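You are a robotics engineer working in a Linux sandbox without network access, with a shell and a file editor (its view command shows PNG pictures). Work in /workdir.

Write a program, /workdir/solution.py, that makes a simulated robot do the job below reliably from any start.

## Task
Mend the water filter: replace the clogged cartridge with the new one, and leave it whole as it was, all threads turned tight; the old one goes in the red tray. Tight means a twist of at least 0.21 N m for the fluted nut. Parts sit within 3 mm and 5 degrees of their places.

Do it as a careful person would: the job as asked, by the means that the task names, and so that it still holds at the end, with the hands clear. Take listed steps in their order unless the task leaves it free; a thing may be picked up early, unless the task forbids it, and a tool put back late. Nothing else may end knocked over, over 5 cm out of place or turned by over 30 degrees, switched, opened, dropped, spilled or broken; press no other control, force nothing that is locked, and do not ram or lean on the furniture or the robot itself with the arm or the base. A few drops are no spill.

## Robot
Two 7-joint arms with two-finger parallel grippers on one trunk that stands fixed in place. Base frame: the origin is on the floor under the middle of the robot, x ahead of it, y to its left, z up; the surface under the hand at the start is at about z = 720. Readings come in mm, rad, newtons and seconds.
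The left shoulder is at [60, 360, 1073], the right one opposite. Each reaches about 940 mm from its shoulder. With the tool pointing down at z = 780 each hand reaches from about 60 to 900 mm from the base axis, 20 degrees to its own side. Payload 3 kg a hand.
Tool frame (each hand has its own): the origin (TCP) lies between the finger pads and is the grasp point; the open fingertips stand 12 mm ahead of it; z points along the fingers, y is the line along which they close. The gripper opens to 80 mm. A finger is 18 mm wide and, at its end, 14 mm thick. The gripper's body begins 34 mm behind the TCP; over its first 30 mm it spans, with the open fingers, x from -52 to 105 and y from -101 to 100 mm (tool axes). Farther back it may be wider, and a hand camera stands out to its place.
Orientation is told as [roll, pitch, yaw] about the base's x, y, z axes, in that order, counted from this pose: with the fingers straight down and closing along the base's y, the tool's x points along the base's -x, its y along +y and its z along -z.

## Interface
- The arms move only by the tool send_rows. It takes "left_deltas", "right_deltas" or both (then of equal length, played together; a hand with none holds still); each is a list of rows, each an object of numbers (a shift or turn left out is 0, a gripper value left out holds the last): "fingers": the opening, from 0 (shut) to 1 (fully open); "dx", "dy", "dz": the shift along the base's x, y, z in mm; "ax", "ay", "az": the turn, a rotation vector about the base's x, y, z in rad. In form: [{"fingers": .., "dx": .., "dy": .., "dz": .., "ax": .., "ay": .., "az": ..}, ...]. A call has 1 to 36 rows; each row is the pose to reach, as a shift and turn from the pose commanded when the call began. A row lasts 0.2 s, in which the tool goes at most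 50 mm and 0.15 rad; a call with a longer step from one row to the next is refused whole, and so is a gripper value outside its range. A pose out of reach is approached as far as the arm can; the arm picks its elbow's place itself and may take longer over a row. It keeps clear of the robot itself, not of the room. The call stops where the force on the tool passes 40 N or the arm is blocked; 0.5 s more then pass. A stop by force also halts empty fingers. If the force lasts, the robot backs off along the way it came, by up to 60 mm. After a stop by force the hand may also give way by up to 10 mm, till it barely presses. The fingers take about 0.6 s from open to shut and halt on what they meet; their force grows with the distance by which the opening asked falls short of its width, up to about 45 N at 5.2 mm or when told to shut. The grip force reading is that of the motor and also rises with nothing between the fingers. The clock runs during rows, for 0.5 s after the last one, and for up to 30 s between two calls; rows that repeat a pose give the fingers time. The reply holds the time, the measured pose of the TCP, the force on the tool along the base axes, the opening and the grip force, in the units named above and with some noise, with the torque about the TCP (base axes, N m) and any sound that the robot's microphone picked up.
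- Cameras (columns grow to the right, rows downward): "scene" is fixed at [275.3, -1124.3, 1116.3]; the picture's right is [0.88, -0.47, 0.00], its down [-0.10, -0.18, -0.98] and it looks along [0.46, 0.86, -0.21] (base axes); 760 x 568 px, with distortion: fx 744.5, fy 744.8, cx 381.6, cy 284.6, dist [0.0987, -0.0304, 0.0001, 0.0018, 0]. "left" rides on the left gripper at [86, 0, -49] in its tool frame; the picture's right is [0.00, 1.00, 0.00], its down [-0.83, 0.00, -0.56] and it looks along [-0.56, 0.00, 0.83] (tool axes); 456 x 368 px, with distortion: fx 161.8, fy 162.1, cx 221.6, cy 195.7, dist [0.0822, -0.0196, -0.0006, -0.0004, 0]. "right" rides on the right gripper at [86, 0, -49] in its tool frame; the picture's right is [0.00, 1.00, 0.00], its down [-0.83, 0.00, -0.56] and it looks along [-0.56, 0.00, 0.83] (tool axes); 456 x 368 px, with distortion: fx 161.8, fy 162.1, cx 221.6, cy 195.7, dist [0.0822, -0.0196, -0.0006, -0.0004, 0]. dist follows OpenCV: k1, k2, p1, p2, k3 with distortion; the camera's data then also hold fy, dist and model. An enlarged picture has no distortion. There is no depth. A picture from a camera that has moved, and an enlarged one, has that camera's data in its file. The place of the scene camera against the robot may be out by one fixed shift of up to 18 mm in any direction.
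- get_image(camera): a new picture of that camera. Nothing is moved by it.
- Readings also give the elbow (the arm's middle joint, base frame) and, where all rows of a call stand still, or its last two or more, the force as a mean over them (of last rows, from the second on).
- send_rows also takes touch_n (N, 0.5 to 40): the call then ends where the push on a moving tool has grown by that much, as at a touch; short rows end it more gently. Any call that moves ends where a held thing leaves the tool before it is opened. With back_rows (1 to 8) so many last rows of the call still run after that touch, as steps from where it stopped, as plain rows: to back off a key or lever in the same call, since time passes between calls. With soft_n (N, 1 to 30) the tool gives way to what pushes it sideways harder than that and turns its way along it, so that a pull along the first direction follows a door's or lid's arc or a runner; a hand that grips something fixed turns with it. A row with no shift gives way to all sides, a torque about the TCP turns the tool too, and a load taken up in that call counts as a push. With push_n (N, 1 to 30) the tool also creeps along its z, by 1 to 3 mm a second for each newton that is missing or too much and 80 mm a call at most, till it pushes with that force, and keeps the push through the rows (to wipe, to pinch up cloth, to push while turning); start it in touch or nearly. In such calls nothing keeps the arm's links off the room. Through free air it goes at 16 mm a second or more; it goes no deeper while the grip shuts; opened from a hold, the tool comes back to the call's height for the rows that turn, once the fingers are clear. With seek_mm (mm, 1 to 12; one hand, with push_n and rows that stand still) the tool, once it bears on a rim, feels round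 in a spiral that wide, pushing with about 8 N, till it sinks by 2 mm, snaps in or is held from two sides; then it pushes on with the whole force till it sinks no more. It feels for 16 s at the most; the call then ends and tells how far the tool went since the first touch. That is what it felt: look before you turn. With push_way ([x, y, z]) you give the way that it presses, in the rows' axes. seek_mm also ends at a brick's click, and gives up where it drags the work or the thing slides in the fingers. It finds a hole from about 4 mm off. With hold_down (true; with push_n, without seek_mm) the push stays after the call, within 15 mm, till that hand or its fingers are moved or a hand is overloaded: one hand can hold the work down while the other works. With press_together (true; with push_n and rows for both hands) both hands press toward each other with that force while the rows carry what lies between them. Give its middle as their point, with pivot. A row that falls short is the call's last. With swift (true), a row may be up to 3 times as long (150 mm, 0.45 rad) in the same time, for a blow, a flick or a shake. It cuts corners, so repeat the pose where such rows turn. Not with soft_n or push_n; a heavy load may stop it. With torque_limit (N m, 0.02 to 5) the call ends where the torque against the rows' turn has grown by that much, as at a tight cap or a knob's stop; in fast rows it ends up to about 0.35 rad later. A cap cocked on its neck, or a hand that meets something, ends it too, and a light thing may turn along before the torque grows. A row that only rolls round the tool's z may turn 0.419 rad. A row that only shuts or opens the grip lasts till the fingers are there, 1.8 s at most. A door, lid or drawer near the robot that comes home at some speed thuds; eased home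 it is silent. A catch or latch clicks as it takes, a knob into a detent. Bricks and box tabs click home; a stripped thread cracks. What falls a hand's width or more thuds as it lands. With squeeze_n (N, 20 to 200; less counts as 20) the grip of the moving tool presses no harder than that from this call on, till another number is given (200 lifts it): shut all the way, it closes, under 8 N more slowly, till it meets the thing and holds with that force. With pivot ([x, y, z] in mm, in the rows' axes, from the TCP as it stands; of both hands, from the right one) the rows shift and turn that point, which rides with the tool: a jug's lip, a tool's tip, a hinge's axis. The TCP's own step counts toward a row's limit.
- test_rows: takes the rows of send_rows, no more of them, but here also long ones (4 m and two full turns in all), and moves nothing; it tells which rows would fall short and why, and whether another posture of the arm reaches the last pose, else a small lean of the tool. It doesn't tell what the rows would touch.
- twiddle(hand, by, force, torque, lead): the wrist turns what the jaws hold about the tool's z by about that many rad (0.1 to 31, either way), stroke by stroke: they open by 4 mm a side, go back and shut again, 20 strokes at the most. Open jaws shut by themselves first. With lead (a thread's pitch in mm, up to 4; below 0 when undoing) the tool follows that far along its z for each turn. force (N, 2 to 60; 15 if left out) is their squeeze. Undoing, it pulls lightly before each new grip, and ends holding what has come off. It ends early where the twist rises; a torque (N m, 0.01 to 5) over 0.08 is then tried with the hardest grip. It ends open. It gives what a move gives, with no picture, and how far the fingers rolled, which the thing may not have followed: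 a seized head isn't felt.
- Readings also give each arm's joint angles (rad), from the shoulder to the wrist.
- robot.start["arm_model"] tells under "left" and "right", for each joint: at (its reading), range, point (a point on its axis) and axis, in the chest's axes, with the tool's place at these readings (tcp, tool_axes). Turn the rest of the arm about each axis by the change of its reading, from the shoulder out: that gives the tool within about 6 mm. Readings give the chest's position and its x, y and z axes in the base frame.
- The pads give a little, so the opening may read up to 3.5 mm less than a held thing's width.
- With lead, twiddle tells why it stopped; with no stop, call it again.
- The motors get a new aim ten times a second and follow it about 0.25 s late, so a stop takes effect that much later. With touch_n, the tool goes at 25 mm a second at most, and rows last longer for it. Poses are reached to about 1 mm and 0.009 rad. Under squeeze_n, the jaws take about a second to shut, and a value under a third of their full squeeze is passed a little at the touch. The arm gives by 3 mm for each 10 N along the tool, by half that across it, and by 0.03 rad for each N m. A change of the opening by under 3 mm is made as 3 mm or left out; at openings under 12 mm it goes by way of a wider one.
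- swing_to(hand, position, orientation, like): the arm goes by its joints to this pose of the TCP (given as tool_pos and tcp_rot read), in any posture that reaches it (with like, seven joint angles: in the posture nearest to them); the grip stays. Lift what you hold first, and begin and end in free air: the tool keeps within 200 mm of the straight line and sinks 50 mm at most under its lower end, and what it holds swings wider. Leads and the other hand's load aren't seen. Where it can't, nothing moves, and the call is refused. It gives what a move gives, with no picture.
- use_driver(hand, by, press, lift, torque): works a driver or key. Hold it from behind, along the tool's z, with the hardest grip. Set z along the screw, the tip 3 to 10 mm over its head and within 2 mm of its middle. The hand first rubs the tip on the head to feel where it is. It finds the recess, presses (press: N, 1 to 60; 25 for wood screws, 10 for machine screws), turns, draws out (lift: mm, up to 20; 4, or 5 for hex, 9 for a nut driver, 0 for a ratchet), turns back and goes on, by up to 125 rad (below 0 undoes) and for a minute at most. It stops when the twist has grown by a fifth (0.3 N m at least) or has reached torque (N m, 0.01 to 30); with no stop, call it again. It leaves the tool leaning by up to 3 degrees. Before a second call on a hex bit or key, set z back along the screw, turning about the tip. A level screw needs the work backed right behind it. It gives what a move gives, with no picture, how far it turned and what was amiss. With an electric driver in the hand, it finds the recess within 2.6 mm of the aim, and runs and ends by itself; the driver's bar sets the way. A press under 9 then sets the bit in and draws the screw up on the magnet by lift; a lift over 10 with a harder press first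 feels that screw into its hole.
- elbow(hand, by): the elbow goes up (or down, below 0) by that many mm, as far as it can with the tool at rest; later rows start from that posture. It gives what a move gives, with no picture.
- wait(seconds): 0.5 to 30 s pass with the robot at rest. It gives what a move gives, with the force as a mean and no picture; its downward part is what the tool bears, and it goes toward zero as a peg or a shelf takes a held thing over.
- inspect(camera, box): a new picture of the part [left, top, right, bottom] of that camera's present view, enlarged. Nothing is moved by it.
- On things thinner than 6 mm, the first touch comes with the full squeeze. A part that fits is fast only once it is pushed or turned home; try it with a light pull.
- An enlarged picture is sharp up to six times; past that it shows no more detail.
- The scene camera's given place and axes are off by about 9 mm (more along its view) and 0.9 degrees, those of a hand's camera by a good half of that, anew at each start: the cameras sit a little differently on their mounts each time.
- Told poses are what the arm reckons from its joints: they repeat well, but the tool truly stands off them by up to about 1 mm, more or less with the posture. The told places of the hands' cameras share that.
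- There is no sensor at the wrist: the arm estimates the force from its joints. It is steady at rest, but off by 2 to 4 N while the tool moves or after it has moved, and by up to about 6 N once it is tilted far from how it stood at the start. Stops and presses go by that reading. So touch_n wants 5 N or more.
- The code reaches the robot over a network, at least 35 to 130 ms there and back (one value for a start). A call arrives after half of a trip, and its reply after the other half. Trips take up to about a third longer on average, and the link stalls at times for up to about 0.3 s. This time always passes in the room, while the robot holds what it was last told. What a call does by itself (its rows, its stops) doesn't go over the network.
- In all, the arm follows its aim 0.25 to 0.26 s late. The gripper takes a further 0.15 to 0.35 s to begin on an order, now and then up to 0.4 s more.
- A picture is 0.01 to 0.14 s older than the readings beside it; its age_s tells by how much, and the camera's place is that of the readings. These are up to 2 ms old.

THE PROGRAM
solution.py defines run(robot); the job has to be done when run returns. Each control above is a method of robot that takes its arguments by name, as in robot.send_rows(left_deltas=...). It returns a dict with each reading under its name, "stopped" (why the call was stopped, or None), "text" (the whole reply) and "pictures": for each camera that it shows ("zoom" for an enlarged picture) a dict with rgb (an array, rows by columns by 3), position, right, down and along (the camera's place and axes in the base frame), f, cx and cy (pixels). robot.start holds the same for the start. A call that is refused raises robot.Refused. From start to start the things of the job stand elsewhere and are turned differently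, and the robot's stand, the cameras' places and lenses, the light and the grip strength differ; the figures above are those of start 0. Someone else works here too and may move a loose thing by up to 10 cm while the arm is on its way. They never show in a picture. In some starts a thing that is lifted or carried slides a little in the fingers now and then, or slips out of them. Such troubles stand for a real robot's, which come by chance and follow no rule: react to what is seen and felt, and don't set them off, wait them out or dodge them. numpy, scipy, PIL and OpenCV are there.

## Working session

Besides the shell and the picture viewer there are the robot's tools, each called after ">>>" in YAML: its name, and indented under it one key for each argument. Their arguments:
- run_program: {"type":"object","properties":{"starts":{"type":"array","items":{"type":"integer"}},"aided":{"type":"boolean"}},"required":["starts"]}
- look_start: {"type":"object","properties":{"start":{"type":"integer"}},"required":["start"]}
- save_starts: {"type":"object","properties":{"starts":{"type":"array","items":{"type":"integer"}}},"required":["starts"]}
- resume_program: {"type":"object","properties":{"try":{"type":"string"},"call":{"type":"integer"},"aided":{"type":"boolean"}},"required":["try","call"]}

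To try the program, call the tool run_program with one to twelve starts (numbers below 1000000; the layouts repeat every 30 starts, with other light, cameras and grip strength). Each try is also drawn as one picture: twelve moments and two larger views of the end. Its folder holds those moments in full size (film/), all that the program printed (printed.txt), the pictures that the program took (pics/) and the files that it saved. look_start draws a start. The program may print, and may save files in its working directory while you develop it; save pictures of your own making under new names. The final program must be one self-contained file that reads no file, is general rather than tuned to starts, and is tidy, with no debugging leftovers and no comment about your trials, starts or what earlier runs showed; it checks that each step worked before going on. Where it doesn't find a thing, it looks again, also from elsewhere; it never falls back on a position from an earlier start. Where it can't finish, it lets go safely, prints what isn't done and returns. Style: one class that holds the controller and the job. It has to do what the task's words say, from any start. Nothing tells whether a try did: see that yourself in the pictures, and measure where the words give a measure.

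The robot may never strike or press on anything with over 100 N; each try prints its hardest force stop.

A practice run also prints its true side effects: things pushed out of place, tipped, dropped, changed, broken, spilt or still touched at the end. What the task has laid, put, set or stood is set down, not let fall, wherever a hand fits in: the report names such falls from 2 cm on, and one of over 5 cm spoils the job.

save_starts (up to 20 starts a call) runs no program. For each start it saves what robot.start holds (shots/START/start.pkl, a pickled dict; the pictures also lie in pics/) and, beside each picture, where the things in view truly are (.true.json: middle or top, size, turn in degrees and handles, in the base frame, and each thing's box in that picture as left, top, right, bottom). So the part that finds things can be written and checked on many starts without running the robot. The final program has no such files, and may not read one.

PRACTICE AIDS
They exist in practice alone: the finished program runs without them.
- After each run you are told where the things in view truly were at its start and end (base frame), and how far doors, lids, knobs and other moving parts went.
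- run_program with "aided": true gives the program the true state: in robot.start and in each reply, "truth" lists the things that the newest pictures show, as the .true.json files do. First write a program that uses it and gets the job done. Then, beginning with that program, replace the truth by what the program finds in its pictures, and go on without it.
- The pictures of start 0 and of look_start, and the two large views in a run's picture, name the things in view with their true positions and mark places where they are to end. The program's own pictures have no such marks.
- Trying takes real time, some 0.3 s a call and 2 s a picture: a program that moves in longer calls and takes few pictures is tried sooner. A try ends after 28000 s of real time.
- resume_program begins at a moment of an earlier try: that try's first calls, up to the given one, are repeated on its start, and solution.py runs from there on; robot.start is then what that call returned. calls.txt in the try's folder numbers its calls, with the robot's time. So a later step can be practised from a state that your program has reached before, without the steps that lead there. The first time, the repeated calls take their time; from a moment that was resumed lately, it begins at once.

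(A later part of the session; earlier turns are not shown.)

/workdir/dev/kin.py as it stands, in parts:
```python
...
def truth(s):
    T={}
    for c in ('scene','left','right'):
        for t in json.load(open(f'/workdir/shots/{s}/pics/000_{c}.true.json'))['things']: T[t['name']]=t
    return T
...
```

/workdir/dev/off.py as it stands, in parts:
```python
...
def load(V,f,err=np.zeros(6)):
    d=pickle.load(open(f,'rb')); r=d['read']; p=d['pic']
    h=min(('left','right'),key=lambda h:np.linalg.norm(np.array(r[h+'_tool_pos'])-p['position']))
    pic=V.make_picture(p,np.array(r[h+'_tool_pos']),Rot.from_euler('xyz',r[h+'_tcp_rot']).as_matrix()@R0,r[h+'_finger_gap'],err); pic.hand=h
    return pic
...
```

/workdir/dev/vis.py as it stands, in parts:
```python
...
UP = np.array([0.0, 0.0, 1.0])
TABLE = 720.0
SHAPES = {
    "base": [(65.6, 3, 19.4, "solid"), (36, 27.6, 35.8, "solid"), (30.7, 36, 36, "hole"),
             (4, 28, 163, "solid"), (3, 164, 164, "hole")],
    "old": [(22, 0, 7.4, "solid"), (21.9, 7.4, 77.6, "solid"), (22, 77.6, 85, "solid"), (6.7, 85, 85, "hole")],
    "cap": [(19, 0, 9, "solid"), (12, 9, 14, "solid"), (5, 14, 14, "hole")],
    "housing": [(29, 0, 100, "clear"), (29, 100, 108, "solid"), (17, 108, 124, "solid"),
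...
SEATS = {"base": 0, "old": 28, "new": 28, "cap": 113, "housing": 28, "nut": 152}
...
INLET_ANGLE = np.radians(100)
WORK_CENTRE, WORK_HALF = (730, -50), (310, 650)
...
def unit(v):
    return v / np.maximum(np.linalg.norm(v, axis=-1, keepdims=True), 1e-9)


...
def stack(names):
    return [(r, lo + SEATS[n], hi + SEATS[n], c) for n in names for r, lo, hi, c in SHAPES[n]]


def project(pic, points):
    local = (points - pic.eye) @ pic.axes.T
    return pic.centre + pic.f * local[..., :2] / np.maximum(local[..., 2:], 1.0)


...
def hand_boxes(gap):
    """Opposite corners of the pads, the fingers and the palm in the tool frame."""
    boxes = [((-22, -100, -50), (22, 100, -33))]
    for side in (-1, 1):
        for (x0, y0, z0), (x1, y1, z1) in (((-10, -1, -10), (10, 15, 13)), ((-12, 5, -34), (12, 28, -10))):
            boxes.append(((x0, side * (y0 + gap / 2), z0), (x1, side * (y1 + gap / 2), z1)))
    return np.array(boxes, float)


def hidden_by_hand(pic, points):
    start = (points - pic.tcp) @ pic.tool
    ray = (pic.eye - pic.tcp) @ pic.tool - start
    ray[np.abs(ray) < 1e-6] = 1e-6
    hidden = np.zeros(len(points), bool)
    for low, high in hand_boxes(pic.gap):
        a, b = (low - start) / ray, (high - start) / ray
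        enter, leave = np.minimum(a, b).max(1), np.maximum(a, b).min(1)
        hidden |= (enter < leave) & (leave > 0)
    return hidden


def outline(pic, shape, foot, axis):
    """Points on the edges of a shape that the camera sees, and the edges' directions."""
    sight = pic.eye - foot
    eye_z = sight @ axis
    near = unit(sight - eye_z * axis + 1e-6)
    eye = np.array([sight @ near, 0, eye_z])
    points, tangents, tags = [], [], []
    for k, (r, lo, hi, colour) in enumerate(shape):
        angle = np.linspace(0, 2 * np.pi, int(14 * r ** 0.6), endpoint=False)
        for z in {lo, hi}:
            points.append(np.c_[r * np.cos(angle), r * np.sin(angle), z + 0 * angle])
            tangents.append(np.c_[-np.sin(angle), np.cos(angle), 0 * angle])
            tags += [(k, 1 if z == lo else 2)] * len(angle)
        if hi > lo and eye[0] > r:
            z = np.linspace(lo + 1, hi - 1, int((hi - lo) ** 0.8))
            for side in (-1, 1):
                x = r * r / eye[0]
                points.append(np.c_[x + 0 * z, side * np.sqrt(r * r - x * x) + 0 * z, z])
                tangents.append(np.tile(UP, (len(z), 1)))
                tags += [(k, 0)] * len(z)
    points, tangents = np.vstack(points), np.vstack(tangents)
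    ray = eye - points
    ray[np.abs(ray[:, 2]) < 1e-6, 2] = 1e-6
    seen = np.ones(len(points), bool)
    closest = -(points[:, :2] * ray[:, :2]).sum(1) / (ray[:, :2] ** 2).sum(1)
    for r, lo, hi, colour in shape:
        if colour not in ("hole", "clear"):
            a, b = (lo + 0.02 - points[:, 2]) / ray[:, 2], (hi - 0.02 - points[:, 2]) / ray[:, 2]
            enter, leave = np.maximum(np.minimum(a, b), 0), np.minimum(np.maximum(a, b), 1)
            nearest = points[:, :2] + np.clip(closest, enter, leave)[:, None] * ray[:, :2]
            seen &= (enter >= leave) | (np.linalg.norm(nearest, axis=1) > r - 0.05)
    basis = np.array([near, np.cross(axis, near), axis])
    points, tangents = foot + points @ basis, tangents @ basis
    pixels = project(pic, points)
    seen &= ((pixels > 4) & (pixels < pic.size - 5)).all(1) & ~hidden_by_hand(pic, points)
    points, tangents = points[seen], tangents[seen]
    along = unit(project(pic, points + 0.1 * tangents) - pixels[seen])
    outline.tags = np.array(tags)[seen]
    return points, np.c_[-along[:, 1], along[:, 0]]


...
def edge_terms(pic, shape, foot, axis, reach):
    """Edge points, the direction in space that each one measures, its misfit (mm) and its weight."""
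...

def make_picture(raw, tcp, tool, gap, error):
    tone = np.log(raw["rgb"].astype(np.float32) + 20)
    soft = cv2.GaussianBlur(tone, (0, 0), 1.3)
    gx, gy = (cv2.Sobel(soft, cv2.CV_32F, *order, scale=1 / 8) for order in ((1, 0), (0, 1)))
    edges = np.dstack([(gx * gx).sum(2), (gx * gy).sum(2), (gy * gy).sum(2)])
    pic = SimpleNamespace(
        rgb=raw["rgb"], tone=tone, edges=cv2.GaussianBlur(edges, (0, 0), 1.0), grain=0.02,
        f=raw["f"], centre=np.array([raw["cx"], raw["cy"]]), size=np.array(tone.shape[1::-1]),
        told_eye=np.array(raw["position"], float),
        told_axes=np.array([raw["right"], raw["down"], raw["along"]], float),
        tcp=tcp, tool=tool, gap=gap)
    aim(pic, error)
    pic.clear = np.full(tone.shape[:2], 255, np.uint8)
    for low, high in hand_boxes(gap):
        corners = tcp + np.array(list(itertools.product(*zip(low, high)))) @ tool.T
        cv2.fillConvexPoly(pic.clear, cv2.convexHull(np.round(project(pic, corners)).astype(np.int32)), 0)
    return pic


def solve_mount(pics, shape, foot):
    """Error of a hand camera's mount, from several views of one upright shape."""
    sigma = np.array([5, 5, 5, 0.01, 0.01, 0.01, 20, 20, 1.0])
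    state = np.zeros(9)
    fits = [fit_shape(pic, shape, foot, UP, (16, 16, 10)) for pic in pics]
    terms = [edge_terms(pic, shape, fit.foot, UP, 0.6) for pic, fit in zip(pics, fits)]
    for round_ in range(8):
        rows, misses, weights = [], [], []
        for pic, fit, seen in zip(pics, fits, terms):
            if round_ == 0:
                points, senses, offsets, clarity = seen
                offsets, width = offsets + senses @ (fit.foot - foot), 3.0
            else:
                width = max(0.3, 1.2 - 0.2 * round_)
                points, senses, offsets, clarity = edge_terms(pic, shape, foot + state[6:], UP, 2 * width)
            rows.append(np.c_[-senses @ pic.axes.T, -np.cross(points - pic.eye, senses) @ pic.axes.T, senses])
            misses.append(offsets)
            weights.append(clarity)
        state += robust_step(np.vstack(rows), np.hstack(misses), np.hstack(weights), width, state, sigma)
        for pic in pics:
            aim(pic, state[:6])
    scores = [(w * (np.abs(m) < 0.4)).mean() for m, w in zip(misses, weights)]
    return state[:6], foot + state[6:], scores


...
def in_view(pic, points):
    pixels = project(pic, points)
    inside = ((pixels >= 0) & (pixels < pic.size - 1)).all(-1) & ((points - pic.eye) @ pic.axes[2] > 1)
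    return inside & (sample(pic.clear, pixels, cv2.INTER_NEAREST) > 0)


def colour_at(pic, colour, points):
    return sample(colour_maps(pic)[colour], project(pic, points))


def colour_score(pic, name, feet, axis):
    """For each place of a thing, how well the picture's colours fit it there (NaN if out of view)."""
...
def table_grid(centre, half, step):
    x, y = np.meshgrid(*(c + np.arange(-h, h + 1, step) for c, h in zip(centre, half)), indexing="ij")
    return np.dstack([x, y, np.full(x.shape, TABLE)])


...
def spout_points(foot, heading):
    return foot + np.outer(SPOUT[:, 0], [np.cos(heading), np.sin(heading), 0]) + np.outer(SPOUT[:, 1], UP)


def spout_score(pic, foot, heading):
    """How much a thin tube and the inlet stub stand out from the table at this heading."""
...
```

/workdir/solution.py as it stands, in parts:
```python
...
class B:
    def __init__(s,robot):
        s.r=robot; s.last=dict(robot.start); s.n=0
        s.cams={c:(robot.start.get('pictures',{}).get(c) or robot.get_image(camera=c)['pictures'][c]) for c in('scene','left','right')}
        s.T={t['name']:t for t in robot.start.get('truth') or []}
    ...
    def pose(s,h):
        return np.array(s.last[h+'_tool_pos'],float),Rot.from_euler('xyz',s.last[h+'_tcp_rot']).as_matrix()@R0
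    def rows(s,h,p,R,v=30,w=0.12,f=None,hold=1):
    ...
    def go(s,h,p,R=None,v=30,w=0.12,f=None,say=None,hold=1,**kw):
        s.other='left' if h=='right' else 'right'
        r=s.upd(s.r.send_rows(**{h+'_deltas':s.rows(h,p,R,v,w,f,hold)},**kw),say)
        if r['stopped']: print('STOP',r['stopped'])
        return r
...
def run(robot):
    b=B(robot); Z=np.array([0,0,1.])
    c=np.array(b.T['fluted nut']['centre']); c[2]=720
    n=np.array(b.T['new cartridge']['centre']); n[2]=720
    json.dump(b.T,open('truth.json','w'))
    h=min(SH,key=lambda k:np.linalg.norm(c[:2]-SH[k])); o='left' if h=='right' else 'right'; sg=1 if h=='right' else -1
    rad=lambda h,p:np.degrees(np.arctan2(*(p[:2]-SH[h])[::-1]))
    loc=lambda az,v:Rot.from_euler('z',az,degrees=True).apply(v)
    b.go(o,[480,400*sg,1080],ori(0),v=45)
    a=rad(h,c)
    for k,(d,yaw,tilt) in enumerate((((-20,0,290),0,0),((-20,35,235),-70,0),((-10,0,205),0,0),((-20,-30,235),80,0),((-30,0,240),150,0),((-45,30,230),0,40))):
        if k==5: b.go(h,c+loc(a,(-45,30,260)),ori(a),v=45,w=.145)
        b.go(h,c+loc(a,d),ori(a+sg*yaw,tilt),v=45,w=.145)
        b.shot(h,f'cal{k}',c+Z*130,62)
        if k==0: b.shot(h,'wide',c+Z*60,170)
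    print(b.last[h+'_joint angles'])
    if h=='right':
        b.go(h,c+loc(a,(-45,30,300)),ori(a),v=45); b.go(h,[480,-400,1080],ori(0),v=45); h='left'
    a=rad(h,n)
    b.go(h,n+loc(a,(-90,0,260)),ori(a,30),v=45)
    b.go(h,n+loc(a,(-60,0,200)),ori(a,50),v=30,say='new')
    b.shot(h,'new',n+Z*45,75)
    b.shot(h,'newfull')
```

```bash
cd /workdir/dev && cp vis.py vis_old.py && python - <<'E'
s=open('vis.py').read()
s=s.replace("points, tangents, tags = [], [], []\n    for k, (r, lo, hi, colour) in enumerate(shape):","points, tangents = [], []\n    for r, lo, hi, _ in shape:")
s=s.replace("            tags += [(k, 1 if z == lo else 2)] * len(angle)\n","").replace("                tags += [(k, 0)] * len(z)\n","").replace("    outline.tags = np.array(tags)[seen]\n","")
s=s.replace('''    boxes = [((-22, -100, -50), (22, 100, -33))]''','''    boxes = [((-22, -100, -50), (22, 100, -33))]''').replace("    return np.array(boxes, float)\n","    return [np.array(box, float) for box in boxes]\n")
s=s.replace("for low, high in hand_boxes(pic.gap):","for low, high in pic.boxes:")
s=s.replace("def make_picture(raw, tcp, tool, gap, error):","def make_picture(raw, tcp, tool, boxes, error):").replace("tcp=tcp, tool=tool, gap=gap)","tcp=tcp, tool=tool, boxes=boxes)").replace("for low, high in hand_boxes(gap):","for low, high in boxes:")
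s=s.replace("fits = [fit_shape(pic, shape, foot, UP, (16, 16, 10)) for pic in pics]\n","fits = [fit_shape(pic, shape, foot, UP, (25, 25, 12)) for pic in pics]\n")
open('vis.py','w').write(s)
E
cat > job.py <<'E'


SIDES = {"left": 1, "right": -1}
FINGERS_DOWN = np.diag([-1.0, 1.0, -1.0])
ROW_TIME = 0.2
ROD_TOP = 164.0
THREAD_START = 159.5
PITCH = 1.25
TIGHT = 0.32
CRUISE = TABLE + 178
TRAY_FLOOR = 4.0
LABELS = {"nut": "fluted nut", "housing": "housing", "cap": "sealing cap",
          "old": "clogged cartridge", "new": "new cartridge"}

# tips: how far over the part's foot the fingertips stay; tilts: the hand's leans (degrees) that may
# be used for a move to or from the rod, and for a move on the table.
GRIPS = {
    "nut": SimpleNamespace(tips=3.0, width=30, opening=50, rod_tilts=[0], tilts=[0, 20]),
    "cap": SimpleNamespace(tips=10.0, width=24, opening=32, rod_tilts=[0], tilts=[0]),
    "housing": SimpleNamespace(tips=109.5, width=34, opening=60, rod_tilts=[0, 10, 20], tilts=[0, 10, 20, 30]),
    "old": SimpleNamespace(tips=62.0, width=44, opening=78, rod_tilts=[45, 40], tilts=[0, 20, 35, 45]),
}
GRIPS["new"] = GRIPS["old"]

# Radial, sideways and upward offset of the hand from the filter, its heading and its tilt.
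CALIBRATION_VIEWS = [((-20, 35, 235), -70, 0), ((-10, 0, 205), 0, 0), ((-20, -30, 235), 80, 0),
                     ((-30, 0, 240), 150, 0), ((-30, 0, 260), 0, 0), ((-45, 30, 230), 0, 40)]
HAND_BULK = [((-23, -102, -50), (23, 102, -34)), ((-32, -102, -105), (32, 102, -50)),
             ((-52, -25, -95), (0, 25, -55)), ((30, -22, -100), (114, 22, -58)),
             ((-55, -55, -260), (55, 55, -105)), ((-55, -60, -265), (145, 60, -150))]


def attitude(heading, tilt):
    """Tool axes (columns) for a hand that faces heading and leans forward by tilt."""
    angles = np.stack(np.broadcast_arrays(-tilt, heading), -1)
    return Rotation.from_euler("yz", angles).as_matrix() @ FINGERS_DOWN


def level(heading):
    return np.stack([np.cos(heading), np.sin(heading), 0 * heading], -1)


def from_shoulder(hand, point):
    return point - np.array([60.0, 360.0 * SIDES[hand], 1073.0])


def bearing(hand, point):
    offset = from_shoulder(hand, point)
    return np.arctan2(offset[..., 1], offset[..., 0])


def reach_margins(hand, tcp, tool):
    """How far (mm) a pose lies inside the arm's outer reach, and outside what the wrist's bend forbids."""
    upper, fore, fingers = 326.6, 392.8, tool[..., 2]
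    flange = from_shoulder(hand, tcp) - 207 * fingers
    axial = (flange * fingers).sum(-1, keepdims=True)
    wrist = flange - 88 * unit(flange - axial * fingers)
    stretch = np.linalg.norm(wrist, axis=-1)
    cosine = np.clip((fore ** 2 + stretch ** 2 - upper ** 2) / (2 * fore * stretch), -1, 1)
    forearm = np.arcsin(wrist[..., 2] / stretch) - np.arccos(cosine)
    pointing = np.arctan2(fingers[..., 2], (fingers * level(bearing(hand, tcp))).sum(-1))
    return upper + fore - stretch, np.minimum(stretch - 330, 450 * (0.37 + forearm - pointing))


def hand_room(tcp, tool, opening, balls):
    """Distance (mm) from the hand, in each pose, to the nearest of the balls (x, y, z, radius)."""
    local = (balls[:, :3] - tcp[:, None]) @ tool
    room = np.full(len(tcp), np.inf)
    for low, high in hand_boxes(opening)[1:] + HAND_BULK:
        low, high = np.minimum(low, high), np.maximum(low, high)
        gaps = np.linalg.norm(local - np.clip(local, low, high), axis=2) - balls[:, 3]
        room = np.minimum(room, gaps.min(1))
    return room


def size_of(name):
    return max(ring[0] for ring in SHAPES[name]), max(ring[2] for ring in SHAPES[name])


def balls_along(points, radius):
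    return np.c_[points, np.full(len(points), radius)]


def part_balls(name, foot, axis):
    radius, height = size_of(name)
    inset = min(radius, height) / 2
    return balls_along(foot + np.outer(np.linspace(inset, height - inset, int(height // 25) + 1), axis), radius)


def grip_offset(name, heading, tilt):
    """Where the TCP goes, from the foot of an upright part."""
    height = GRIPS[name].tips + 12 * np.cos(tilt) + 9 * np.sin(tilt)
    return height * UP - 6.5 * np.sin(tilt) * level(heading)


class FilterRepair:
    """Takes the water filter apart, swaps its cartridge and builds it up again."""

    def __init__(self, robot):
        self.robot = robot
        self.reading = dict(robot.start)
        self.lenses = {hand: self.read_lens(hand) for hand in SIDES}
        self.mount_errors = {hand: np.zeros(6) for hand in SIDES}
        self.grid = table_grid(WORK_CENTRE, WORK_HALF, 5)
        self.bare = np.zeros(self.grid.shape[:2], bool)
        self.base = self.spout = self.tray = self.held = None
        self.stack = ["base", "old", "cap", "housing", "nut"]
        self.loose = {}
        self.working = None

    # ---- Moving ----

    def call(self, control, **arguments):
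        reply = getattr(self.robot, control)(**arguments)
        self.reading.update(reply)
        return reply

    def pose(self, hand):
        rotation = Rotation.from_euler("xyz", self.reading[f"{hand}_tcp_rot"]).as_matrix()
        return np.array(self.reading[f"{hand}_tool_pos"], float), rotation @ FINGERS_DOWN

    def gap(self, hand):
        return self.reading[f"{hand}_finger_gap"]

    def angles(self, hand):
        """Heading, counted the way that the wrist is wound, and tilt."""
        position, tool = self.pose(hand)
        wound = bearing(hand, position) + SIDES[hand] * self.reading[f"{hand}_joint angles"][6]
        heading = wound + (np.arctan2(-tool[0, 1], tool[1, 1]) - wound + np.pi) % (2 * np.pi) - np.pi
        return np.array([heading, np.arctan2(-tool[2, 0], -tool[2, 2])])

    def glide(self, hand, goal, angles=None, speed=150, opening=None, **limits):
        """Moves in a straight line. Returns why the move was stopped, or None."""
        start, first = self.pose(hand)[0], self.angles(hand)
        swing = np.zeros(2) if angles is None else angles - first
        count = int(max(np.linalg.norm(goal - start) / (speed * ROW_TIME), np.linalg.norm(swing) / 0.13)) + 1
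        shares = np.arange(1, count + 1) / count
        for batch in np.array_split(shares, int(max(count / 35, np.linalg.norm(swing) / 2.6)) + 1):
            position, tool = self.pose(hand)
            rows = []
            for share in [*batch, batch[-1]]:
                turned = tool if angles is None else attitude(*(first + share * swing))
                step = np.r_[start + share * (goal - start) - position,
                             Rotation.from_matrix(turned @ tool.T).as_rotvec()]
                rows.append(dict(zip(("dx", "dy", "dz", "ax", "ay", "az"), step.tolist())))
            if opening is not None:
                rows[0]["fingers"] = opening / 80
            stopped = self.call("send_rows", **{f"{hand}_deltas": rows}, **limits)["stopped"]
            if stopped:
                return stopped
        return None

    def move(self, hand, goal, angles=None, speed=150, opening=None, within=5.0):
        """A move through free air, corrected until the hand is there."""
        for _ in range(3):
            stopped = self.glide(hand, goal, angles, speed, opening)
            if stopped:
                raise RuntimeError(f"the {hand} hand was stopped: {stopped}")
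            miss = np.linalg.norm(self.pose(hand)[0] - goal)
            if miss < within:
                break
        if miss > max(within, 3.0):
            raise RuntimeError(f"the {hand} hand fell short of its goal")

    def feel_down(self, hand, goal, beyond, speed=15):
        """Lowers the hand to goal, or a little beyond, until it touches. Returns its height over goal."""
        for force in (6, 10):
            self.glide(hand, goal - beyond * UP, speed=speed, touch_n=force)
            height = self.pose(hand)[0][2] - goal[2]
            if height < 2:
                break
        return height

    def set_fingers(self, hand, opening, **limits):
        self.call("send_rows", **{f"{hand}_deltas": [{"fingers": opening / 80}] * 2}, **limits)

    def cruise_height(self, tilt):
        """Height at which the hand and its load pass over everything."""
        hang = max(15, 114 * np.sin(tilt) - 58 * np.cos(tilt))
        if self.held:
            hang = max(hang, grip_offset(self.held.name, 0.0, tilt)[2])
        return CRUISE + hang

    def pulled_in(self, hand, goal, angles):
        """The goal, drawn toward the shoulder as far as the arm's length requires."""
        while reach_margins(hand, goal, attitude(*angles))[0] < 6 and np.hypot(*from_shoulder(hand, goal)[:2]) > 400:
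            goal = goal - 2 * level(bearing(hand, goal))
        return goal

    def rise(self, hand, height):
        position = self.pose(hand)[0]
        if position[2] < height - 1:
            self.move(hand, np.r_[position[:2], height], speed=80)

    def travel(self, hand, goal, angles, opening=None):
        """Up, across and down, with the other hand out of the way."""
        if self.working not in (None, hand):
            self.park(self.working)
        self.working = hand
        height = max(self.cruise_height(self.angles(hand)[1]), self.cruise_height(angles[1]))
        goal = self.pulled_in(hand, goal, angles)
        if np.linalg.norm((goal - self.pose(hand)[0])[:2]) > 5 or np.abs(self.angles(hand) - angles).max() > 0.05:
            self.rise(hand, height)
            self.move(hand, self.pulled_in(hand, np.r_[goal[:2], max(goal[2], height)], angles), angles,
                      opening=opening)
        if np.linalg.norm(goal - self.pose(hand)[0]) > 2:
            self.move(hand, goal, angles, speed=100, opening=opening)

    def park(self, hand):
        self.working = None
        self.travel(hand, np.array([480.0, 400.0 * SIDES[hand], 1080.0]), np.zeros(2))
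        self.working = None

    # ---- Looking ----

    def read_lens(self, hand):
        """A hand camera's data, with its told place in the tool frame."""
        raw = self.call("get_image", camera=hand)["pictures"][hand]
        tcp, tool = self.pose(hand)
        return SimpleNamespace(
            eye=(raw["position"] - tcp) @ tool, axes=np.array([raw["right"], raw["down"], raw["along"]]) @ tool,
            f=raw["f"], centre=np.array([raw["cx"], raw["cy"]]), bend=raw.get("dist", [0, 0])[:2],
            size=np.array(raw["rgb"].shape[1::-1]))

    def frame(self, hand, tcp, tool, middle, radius):
        """The box round a ball in the camera's view, or None if its middle is out of view."""
        lens = self.lenses[hand]
        local = lens.axes @ ((middle - tcp) @ tool - lens.eye) - self.mount_errors[hand][:3]
        if local[2] < 0.45 * np.linalg.norm(local):
            return None
        slope = local[:2] / local[2]
        square = slope @ slope
        pixel = lens.centre + lens.f * slope * (1 + lens.bend[0] * square + lens.bend[1] * square ** 2)
        if (pixel < 5).any() or (pixel > lens.size - 5).any():
            return None
        half = np.minimum(lens.size / lens.size[1] * max(30, lens.f * radius / local[2]), lens.size / 2)
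        pixel = np.clip(pixel, half, lens.size - half)
        return [int(round(v)) for v in np.r_[pixel - half, pixel + half]]

    def look(self, hand, middle=None, radius=None, mask_load=True):
        """An undistorted picture of a ball, or of the camera's whole view."""
        box = [0, 0, *self.lenses[hand].size.tolist()]
        if middle is not None:
            box = self.frame(hand, *self.pose(hand), middle, radius) or box
        raw = self.call("inspect", camera=hand, box=box)["pictures"]["zoom"]
        boxes = hand_boxes(self.gap(hand))
        if self.held and self.held.hand == hand and mask_load:
            balls = part_balls(self.held.name, self.held.foot, self.held.axis)
            boxes.append(((balls[:, :3] - balls[:, 3:]).min(0), (balls[:, :3] + balls[:, 3:]).max(0)))
        return make_picture(raw, *self.pose(hand), boxes, self.mount_errors[hand])

    def overview(self, ahead=640, aside=(200, -250)):
        """Pictures of the table from high up, by both hands."""
        if self.working:
            self.park(self.working)
        pics = []
        for hand, y in zip(SIDES, aside):
            self.working = None
            self.travel(hand, np.array([ahead, y, 1060.0]), np.zeros(2), opening=80)
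            pics.append(self.look(hand))
            self.park(hand)
        self.bare = np.any([(colour_at(pic, "table", self.grid) > 0.5) & in_view(pic, self.grid)
                            for pic in pics], axis=0)
        return pics

    def candidates(self, pics, name, count=4):
        """The places on the table whose colours best fit a thing."""
        feet = self.grid.reshape(-1, 3)
        scores = np.max([np.nan_to_num(colour_score(pic, name, feet, UP)) for pic in pics], axis=0)
        places = []
        while len(places) < count and scores.max() > 0.5:
            places.append(feet[scores.argmax()])
            scores[np.linalg.norm(feet - places[-1], axis=1) < 45] = 0
        return places

    def nearer_hand(self, point):
        return min(SIDES, key=lambda hand: np.linalg.norm(from_shoulder(hand, point)))

    def calibrate(self, hand, foot):
        """Finds the filter's foot and the error of the hand's camera from views all round the filter."""
        radial, pics, middle = bearing(hand, foot), [], foot + 130 * UP
        for (ahead, aside, up), heading, tilt in CALIBRATION_VIEWS:
            angles = np.array([radial - SIDES[hand] * np.radians(heading), np.radians(tilt)])
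            goal = foot + ahead * level(radial) + aside * level(radial + np.pi / 2) + up * UP
            goal = self.pulled_in(hand, goal, angles)
            if self.frame(hand, goal, attitude(*angles), middle, 66):
                self.travel(hand, goal, angles)
                pics.append(self.look(hand, middle, 66))
        error, found, scores = solve_mount(pics, stack(self.stack), foot)
        if np.median(scores) < 0.5:
            return False
        self.mount_errors[hand], self.base = error, found
        return True

    def find_spout(self, hand):
        radial = bearing(hand, self.base)
        self.travel(hand, self.base - 20 * level(radial) + 290 * UP, np.array([radial, 0.0]))
        pic = self.look(hand, self.base + 60 * UP, 170)
        self.spout = max(np.radians(np.arange(-180, 180, 2)), key=lambda a: spout_score(pic, self.base, a))

    def survey(self):
        """Finds the filter and calibrates both cameras on it."""
        for ahead, aside in ((640, (200, -250)), (720, (60, -100)), (560, (350, -400))):
            for foot in self.candidates(self.overview(ahead, aside), "filter", 2):
                near = self.nearer_hand(foot)
                if self.calibrate(near, foot):
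                    self.find_spout(near)
                    if self.calibrate(next(hand for hand in SIDES if hand != near), self.base):
                        return
        raise RuntimeError("the filter was not found")

    def view_pose(self, hand, top, angles):
        """A pose from which the camera has a close view of what ends at top."""
        self.travel(hand, top + 45 * UP - 55 * np.sin(angles[1]) * level(angles[0]), angles, opening=80)

    def sight_base(self, hand):
        pic = self.look(hand, self.base + 95 * UP, 80)
        fit = fit_shape(pic, stack(self.stack), self.base, UP, (6, 6, 1))
        if fit.score < 0.45:
            raise RuntimeError("the filter is not as it was left")
        self.base = fit.foot

    def sight_part(self, hand, name, foot, shift):
        """Where an upright part stands, from a close look near foot; None if it isn't there."""
        radius, height = size_of(name)
        pic = self.look(hand, foot + height / 2 * UP, np.hypot(radius, height / 2) + shift[0] + 5)
        fit = fit_shape(pic, SHAPES[name], foot, UP, shift)
        return fit.foot if fit.score > 0.45 else None

    def gauge_load(self):
        """Measures how the held part sits in the fingers. Returns the tilt that holds it upright."""
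        held = self.held
        radius, height = size_of(held.name)
        tcp, tool = self.pose(held.hand)
        foot, axis = tcp + tool @ held.foot, tool @ held.axis
        pic = self.look(held.hand, foot + height / 2 * axis, np.hypot(radius, height / 2) + 8, mask_load=False)
        fit = fit_shape(pic, SHAPES[held.name], foot, axis, (3, 3, 6), 0.12, pic.tool[:, 1], pic.tcp)
        if fit.score > 0.4:
            held.foot, held.axis = (fit.foot - pic.tcp) @ pic.tool, fit.axis @ pic.tool
        return np.arctan2(-held.axis[0], -held.axis[2])

    def sight_tray(self, pics):
        found = [tray for tray in map(find_tray, pics) if tray]
        if found:
            self.tray = found[-1]
        return bool(found)

    def search(self, name):
        """Finds a loose part that is not where it was thought to be."""
        for ahead, aside in ((640, (200, -250)), (720, (60, -100)), (560, (350, -400))):
            pics = self.overview(ahead, aside)
            self.sight_tray(pics)
            for foot in self.candidates(pics, name):
                hand = self.nearer_hand(foot)
                self.view_pose(hand, foot + (size_of(name)[1] + 40) * UP, np.array([bearing(hand, foot), 0.4]))
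                found = self.sight_part(hand, name, foot, (15, 15, 1))
                if found is not None:
                    self.loose[name] = SimpleNamespace(foot=found, axis=UP)
                    return
        raise RuntimeError(f"the {LABELS[name]} was not found")

    # ---- Planning ----

    def obstacles(self, skip):
        """Balls that stand for everything on the table but the part that is handled and the rod."""
        ring = self.base + 52 * level(np.radians(np.arange(0, 360, 30))) + 8 * UP
        inlet = self.base + 80 * level(self.spout + INLET_ANGLE) + 11 * UP
        balls = [balls_along(np.vstack([ring, inlet]), 16), balls_along(spout_points(self.base, self.spout), 7)]
        balls += [part_balls(name, part.foot, part.axis) for name, part in self.loose.items() if name != skip]
        if self.tray:
            middle, heading = self.tray
            rim = [(x, y) for x in np.linspace(-72, 72, 8) for y in (-52, 52)]
            rim += [(x, y) for x in (-72, 72) for y in np.linspace(-32, 32, 4)]
            balls.append(balls_along(middle + rim @ level(heading + np.array([0, np.pi / 2])) + 22 * UP, 10))
        return np.vstack(balls)

    def best_grips(self, hand, name, feet, tilt, on_rod, balls):
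        """For each place of a part, the best heading of the hand and its margin (mm) in reach and room."""
        if not on_rod:
            balls = np.vstack([balls, balls_along(self.base + np.outer([50, 90, 120, 145], UP), 32)])
        margins, headings = [], []
        for offset in np.radians([0, 20, -20] + ([45, -45, 90, -90] if tilt < 0.3 else [])):
            heading = bearing(hand, feet) + offset
            tool, tcp = attitude(heading, tilt), feet + grip_offset(name, heading, tilt)
            raised = tcp + (CRUISE - feet[:, 2:]) * UP
            outer, inner = np.minimum(reach_margins(hand, tcp, tool), reach_margins(hand, raised, tool))
            margin = np.min([3 * (outer - 3), inner, hand_room(tcp, tool, GRIPS[name].opening, balls) - 4], axis=0)
            margins.append(np.minimum(margin, 30) - 3 * abs(offset))
            headings.append(heading)
        best = np.argmax(margins, axis=0), np.arange(len(feet))
        return np.array(headings)[best], np.array(margins)[best]

    def ways(self, name, feet, from_rod, site, balls):
        """Every hand and tilt for one move of a part from each of feet to the rod or into the tray."""
        if site == "rod":
            goals, costs = self.base[None] + SEATS[name] * UP, np.zeros(1)
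        else:
            shifts = np.array(list(itertools.product((-36, -18, 0, 18, 36), (-16, 0, 16))))
            goals = self.tray[0] + shifts @ level(self.tray[1] + np.array([0, np.pi / 2])) + TRAY_FLOOR * UP
            costs = 0.2 * np.linalg.norm(shifts, axis=1)
        grip = GRIPS[name]
        for hand, tilt in itertools.product(SIDES, np.radians(grip.rod_tilts if from_rod or site == "rod" else grip.tilts)):
            ends, margins = self.best_grips(hand, name, goals, tilt, site == "rod", balls)
            best = (margins - costs).argmax()
            if margins[best] > 0:
                starts, start_margins = self.best_grips(hand, name, feet, tilt, from_rod, balls)
                yield SimpleNamespace(hand=hand, tilt=tilt, start=starts[0], end=ends[best], goal=goals[best],
                                      site=site, margin=np.minimum(start_margins, margins[best]))

    def parking_spots(self, name, balls):
        """Places of bare table for a part, and how far each is from the table's edges and other things."""
        bare = cv2.morphologyEx(self.bare.astype(np.uint8), cv2.MORPH_CLOSE, np.ones((3, 3)))
        space = 5 * cv2.distanceTransform(np.pad(bare, 1), cv2.DIST_L2, 3)[1:-1, 1:-1][::3, ::3].ravel()
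        spots = self.grid[::3, ::3].reshape(-1, 3)
        near = (np.linalg.norm(spots[:, None, :2] - balls[:, :2], axis=2) - balls[:, 3]).min(1)
        space = np.minimum(space, near) - size_of(name)[0]
        usable = (space > 15) & (np.linalg.norm(spots - self.base, axis=1) < 450)
        return spots[usable], space[usable]

    def corridor_room(self, name, spots):
        """How much room a part at each spot leaves to the leaning hands that fetch and fit the cartridges."""
        places = [self.base + SEATS["old"] * UP] + [self.loose[n].foot for n in ("new",) if n in self.loose]
        room = np.full(len(spots), np.inf)
        if name in ("old", "new") or "new" in self.stack:
            return room
        for hand, foot in itertools.product(SIDES, places):
            heading, tilt = bearing(hand, foot), np.radians(45)
            tool, tcp = attitude(heading, tilt), foot + grip_offset("new", heading, tilt)
            if reach_margins(hand, tcp, tool)[0] > 0:
                room = np.minimum(room, hand_room(tcp - spots, tool, 80, part_balls(name, np.zeros(3), UP)))
        return room

    def plan(self, name, foot, site):
        """Hand, tilt, headings and goal for a part's next move: straight to site, or to a spot on the way."""
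        from_rod, balls, grip = name in self.stack, self.obstacles(name), GRIPS[name]
        if site != "table":
            direct = [way for way in self.ways(name, foot[None], from_rod, site, balls) if way.margin[0] > 0]
            if direct:
                return max(direct, key=lambda way: way.margin[0] - 10 * abs(way.tilt - np.radians(grip.rod_tilts[0])))
        spots, space = self.parking_spots(name, balls)
        onward = np.max([np.full(len(spots), -1.0)] + [way.margin for way in self.ways(
            name, spots, False, "tray" if name == "old" else "rod", balls)], axis=0)
        worth = (0.5 * np.minimum(space, 60) + np.minimum(self.corridor_room(name, spots), 30)
                 - 0.04 * np.linalg.norm(spots - foot, axis=1))
        options = []
        for hand, tilt in itertools.product(SIDES, np.radians(grip.rod_tilts if from_rod else grip.tilts)):
            starts, start_margins = self.best_grips(hand, name, foot[None], tilt, from_rod, balls)
            if start_margins[0] > 0:
                ends, margins = self.best_grips(hand, name, spots, tilt, False, balls)
                margins = np.minimum(margins, onward)
                far = np.maximum(np.hypot(*from_shoulder(hand, spots).T[:2]) - 680, 0)
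                merit = np.where(margins > 0, worth + margins + start_margins[0] - 0.1 * far - 20 * tilt, -np.inf)
                best = merit.argmax()
                options.append(SimpleNamespace(hand=hand, tilt=tilt, start=starts[0], end=ends[best],
                                               goal=spots[best], site="table", merit=merit[best]))
        if not any(np.isfinite(option.merit) for option in options):
            raise RuntimeError(f"no hand can move the {LABELS[name]}")
        return max(options, key=lambda option: option.merit)

    # ---- Handling ----

    def check_load(self):
        if abs(self.gap(self.held.hand) - GRIPS[self.held.name].width) > 6:
            raise RuntimeError(f"the {LABELS[self.held.name]} is not in the fingers")

    def take(self, name, way):
        """Looks at a part, grips it and lifts it clear."""
        hand, angles, on_rod = way.hand, np.array([way.start, way.tilt]), name in self.stack
        if on_rod:
            self.view_pose(hand, self.base + (ROD_TOP + 5) * UP, angles)
            self.sight_base(hand)
            foot, top = self.base + SEATS[name] * UP, self.base[2] + ROD_TOP + 5
        else:
            foot = self.loose.pop(name).foot
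            top = foot[2] + size_of(name)[1]
            self.view_pose(hand, np.r_[foot[:2], top], angles)
            foot = self.sight_part(hand, name, foot, (6, 6, 1))
            if foot is None:
                raise RuntimeError(f"the {LABELS[name]} is not where it was")
        tcp = foot + grip_offset(name, *angles)
        self.move(hand, np.r_[tcp[:2], top + 22], angles, speed=80, opening=GRIPS[name].opening, within=0.4)
        if self.feel_down(hand, tcp, 4 if name == "cap" else 0, speed=12 if name == "cap" else 25) > 2:
            raise RuntimeError(f"the fingers met something over the {LABELS[name]}")
        if name == "cap":
            tcp = np.r_[tcp[:2], self.pose(hand)[0][2] + 1]
            self.move(hand, tcp, speed=10)
        offset = foot - self.pose(hand)[0]
        if on_rod and name == "nut":
            self.unscrew(hand)
        else:
            self.set_fingers(hand, 0, squeeze_n=25)
        tool = self.pose(hand)[1]
        self.held = SimpleNamespace(name=name, hand=hand, foot=offset @ tool, axis=UP @ tool)
        self.check_load()
        if on_rod:
            self.stack.pop()
        position = self.pose(hand)[0]
        self.move(hand, position + 10 * UP, speed=15)
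        self.move(hand, np.r_[position[:2], max(position[2] + 10, self.cruise_height(way.tilt))], speed=50)
        self.check_load()

    def unscrew(self, hand):
        for _ in range(4):
            reply = self.call("twiddle", hand=hand, by=-31, force=25, torque=1.0, lead=-PITCH)
            if "come off" in (reply["stopped"] or ""):
                return
        raise RuntimeError("the nut did not come off")

    def screw_on(self, hand):
        for _ in range(4):
            reply = self.call("twiddle", hand=hand, by=31, force=20, torque=TIGHT, lead=PITCH)
            if reply["stopped"]:
                return
        raise RuntimeError("the nut did not become tight")

    def let_go(self, hand, top):
        """Opens the fingers and draws them up past the height top."""
        self.set_fingers(hand, GRIPS[self.held.name].opening)
        self.held = None
        position = self.pose(hand)[0]
        self.move(hand, np.r_[position[:2], top + 22], speed=50)

    def set_down(self, name, way):
        """Stands the held part on the table or in the tray."""
        hand, goal = way.hand, way.goal
        angles = np.array([way.end, way.tilt])
        self.travel(hand, goal + 45 * UP + grip_offset(name, *angles), angles)
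        self.check_load()
        angles[1] = self.gauge_load()
        tcp = goal - attitude(*angles) @ self.held.foot
        self.move(hand, tcp + 12 * UP, angles, speed=50)
        if self.feel_down(hand, tcp, 6) > 6:
            raise RuntimeError(f"something is in the way of the {LABELS[name]}")
        top = goal + size_of(name)[1] * UP
        self.let_go(hand, top[2])
        self.view_pose(hand, top, angles)
        foot = self.sight_part(hand, name, goal, (6, 6, 1))
        if foot is None:
            raise RuntimeError(f"the {LABELS[name]} does not stand where it was put")
        self.loose[name] = SimpleNamespace(foot=foot, axis=UP)

    def thread_on(self, name, way):
        """Lowers the held part over the rod onto its seat."""
        hand, angles = way.hand, np.array([way.end, way.tilt])
        seat = THREAD_START if name == "nut" else SEATS[name]
        for attempt in range(4):
            aside = 65 * level(way.end - SIDES[hand] * np.pi / 2) - 60 * np.sin(way.tilt) * level(way.end)
            self.travel(hand, np.r_[(self.base + aside)[:2], self.cruise_height(way.tilt)], angles)
            self.check_load()
            self.sight_base(hand)
            angles[1] = self.gauge_load()
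            tcp = self.base + seat * UP - attitude(*angles) @ self.held.foot
            above = tcp + (ROD_TOP + 8 - seat) * UP
            self.move(hand, above + 4 * UP, angles, speed=80)
            self.move(hand, above, angles, speed=30, within=0.25)
            if self.feel_down(hand, tcp, 4) < 2.5:
                break
            self.move(hand, above + 4 * UP, speed=30)
        else:
            raise RuntimeError(f"the {LABELS[name]} does not go over the rod")
        if name == "nut":
            self.screw_on(hand)
        self.let_go(hand, self.base[2] + ROD_TOP + 10)
        self.stack.append(name)
        self.view_pose(hand, self.base + (ROD_TOP + 5) * UP, angles)
        self.sight_base(hand)

    def site_of(self, name):
        if name in self.stack:
            return "rod"
        if name not in self.loose:
            return None
        return "tray" if self.loose[name].foot[2] > TABLE + TRAY_FLOOR / 2 else "table"

    def bring(self, name, site):
        """Moves a part to the rod, the table or the tray, starting afresh after a setback."""
        for _ in range(3):
            if self.site_of(name) is None:
                self.search(name)
            if self.site_of(name) == site:
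                return
            foot = self.base + SEATS[name] * UP if name in self.stack else self.loose[name].foot
            way = self.plan(name, foot, site)
            self.take(name, way)
            (self.thread_on if way.site == "rod" else self.set_down)(name, way)
        raise RuntimeError(f"the {LABELS[name]} did not get to the {site}")

    def mend(self):
        self.survey()
        self.search("new")
        for name, site in [("nut", "table"), ("housing", "table"), ("cap", "table"), ("old", "tray"),
                           ("new", "rod"), ("cap", "rod"), ("housing", "rod"), ("nut", "rod")]:
            self.bring(name, site)
        self.park(self.working)


def run(robot):
    FilterRepair(robot).mend()
E
cat > debug.py <<'E'


import pickle as _pickle, time as _time, traceback as _tb
np.set_printoptions(precision=1, suppress=True, linewidth=200)
_LOG = open("log.txt", "w", buffering=1)
_S = SimpleNamespace(job=None, n=0, truth={})
_NAMES = {"nut": "fluted nut", "cap": "sealing cap", "housing": "clear filter housing", "old": "clogged cartridge", "new": "new cartridge"}


def _log(*a):
    print(f"[{_S.job.reading.get('clock', 0):.0f}s #{_S.n}]" if _S.job else "", *a, file=_LOG)


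def _short(v):
    if isinstance(v, SimpleNamespace):
        return "{" + " ".join(f"{k}={_short(x)}" for k, x in vars(v).items() if k not in ("rgb", "tone", "edges", "clear", "colours")) + "}"
    if isinstance(v, (float, np.floating)):
        return f"{v:.2f}"
    if isinstance(v, np.ndarray) and v.size <= 6:
        return "[" + " ".join(f"{x:.2f}" if abs(x) < 4 else f"{x:.1f}" for x in v.ravel()) + "]"
    if isinstance(v, np.ndarray):
        return f"<{v.shape}>"
    if isinstance(v, (list, tuple)):
        return "(" + ",".join(_short(x) for x in v[:8]) + ")"
    return str(v)


def _wrap(name):
    f = getattr(FilterRepair, name, None)
    if f is None:
        return

    def g(self, *a, **k):
        quiet = name in ("plan", "feel_down", "gauge_load", "candidates")
        if not quiet:
            _log(name, _short(a))
        try:
            r = f(self, *a, **k)
        except RuntimeError as e:
            if not getattr(e, "seen", 0):
                e.seen = 1
                _log("!!", name, e)
                print(f"{self.reading['clock']:.0f}s #{_S.n} {name}: {e}")
            raise
        if quiet:
            _log(name, _short(a[1:] if name == "candidates" else a), "->", _short(r), _short(self.held) if name == "gauge_load" else "")
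        return r
    setattr(FilterRepair, name, g)


for _n in ("take", "set_down", "thread_on", "plan", "search", "calibrate", "feel_down", "gauge_load", "candidates", "bring", "survey", "recover", "right_part", "stand_up", "find_base"):
    _wrap(_n)
_call = FilterRepair.call


def _dbg_call(self, control, **k):
    _S.job = self
    r = _call(self, control, **k)
    _S.n += 1
    for t in r.get("truth") or []:
        if "centre" in t and control in ("inspect", "get_image"):
            old = _S.truth.get(t["name"])
            new = (t["centre"], t["tilt"], t["yaw"])
            if old is None or np.abs(np.subtract(old[0], new[0])).max() > 0.5 or abs(old[1] - new[1]) > 0.5 or abs(old[2] - new[2]) > 2:
                _log("   truth", t["name"], *new)
            _S.truth[t["name"]] = new
    h = k.get("hand") or ("left" if "left_deltas" in k else "right")
    if control == "twiddle" or r.get("stopped"):
        _log("  ", control, {a: b for a, b in k.items() if "deltas" not in a}, "STOP", r.get("stopped"), "pos", r[h + "_tool_pos"], "F", r[h + "_ft_force"], "T", r[h + "_ft_torque"], "gap", r[h + "_finger_gap"],
             [l for l in r["text"].split("\n") if l.startswith(("fingers rolled", "strokes", "sound", "micro", "heard"))])
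    extra = [l for l in r["text"].split("\n") if not l.startswith(("left", "right", "clock", "chest", "stopped", "fingers rolled", "strokes"))]
    if extra and control not in ("inspect", "get_image"):
        _log("   text", extra)
    if control == "send_rows":
        q = r[h + "_joint angles"]
        if abs(q[4]) > 1.3 or q[5] < -0.56:
            _log("   posture", h, q, r[h + "_tool_pos"])
    return r


FilterRepair.call = _dbg_call
_fit, _solve, _look = fit_shape, solve_mount, FilterRepair.look


def _dbg_look(self, *a, **k):
    pic = _look(self, *a, **k)
    pic.n = _S.n
    _pickle.dump({k: v for k, v in vars(pic).items() if k not in ("tone", "edges", "clear")} | {"truth": dict(_S.truth)}, open(f"p{_S.n:03d}.pkl", "wb"))
    return pic


FilterRepair.look = _dbg_look


def fit_shape(pic, shape, foot, axis, shift, *a, **k):
    r = _fit(pic, shape, foot, axis, shift, *a, **k)
    if shift[0] != 25:
        what = [n for n, s in SHAPES.items() if s is shape] or ["stack"]
        _log(f"   fit p{pic.n:03d}", what[-1], "foot", _short(r.foot), "d", _short(r.foot - foot), f"lean {np.degrees(np.arccos(min(1, r.axis[2]))):.1f} score {r.score:.2f}")
        im = cv2.resize(pic.rgb[..., ::-1], None, fx=1.5, fy=1.5, interpolation=cv2.INTER_CUBIC)
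        if r.score > 0:
            P, S, o, c = edge_terms(pic, shape, r.foot, r.axis, 0.6)
            for u, oo, cc in zip(project(pic, P), o, c):
                cv2.circle(im, tuple(int(x) for x in (u + .5) * 1.5), 1, (0, 255, 0) if cc > .5 and abs(oo) < .4 else (0, 0, 255), -1)
        cv2.putText(im, f"{what[-1]} {r.score:.2f}", (4, 40), 0, 0.7, (0, 255, 255), 2)
        cv2.imwrite(f"f{pic.n:03d}.jpg", im)
    return r


def solve_mount(pics, shape, foot):
    r = _solve(pics, shape, foot)
    _log("   mount", _short(r[0][:3]), _short(np.degrees(r[0][3:])), "foot", _short(r[1]), _short(r[2]))
    return r


_run = run


def run(robot):
    try:
        _run(robot)
    except Exception:
        _log(_tb.format_exc())
        print(_tb.format_exc()[-300:])
    _log("END")
E
cat > /workdir/build.sh <<'E'
#!/bin/bash
cd /workdir
if [ "$1" = final ]; then cat dev/vis.py dev/job.py > solution.py; else cat dev/vis.py dev/job.py dev/debug.py $2 > solution.py; fi
python -m py_compile solution.py && wc -l solution.py
E
chmod +x /workdir/build.sh; /workdir/build.sh
```

```text
1062 solution.py
```

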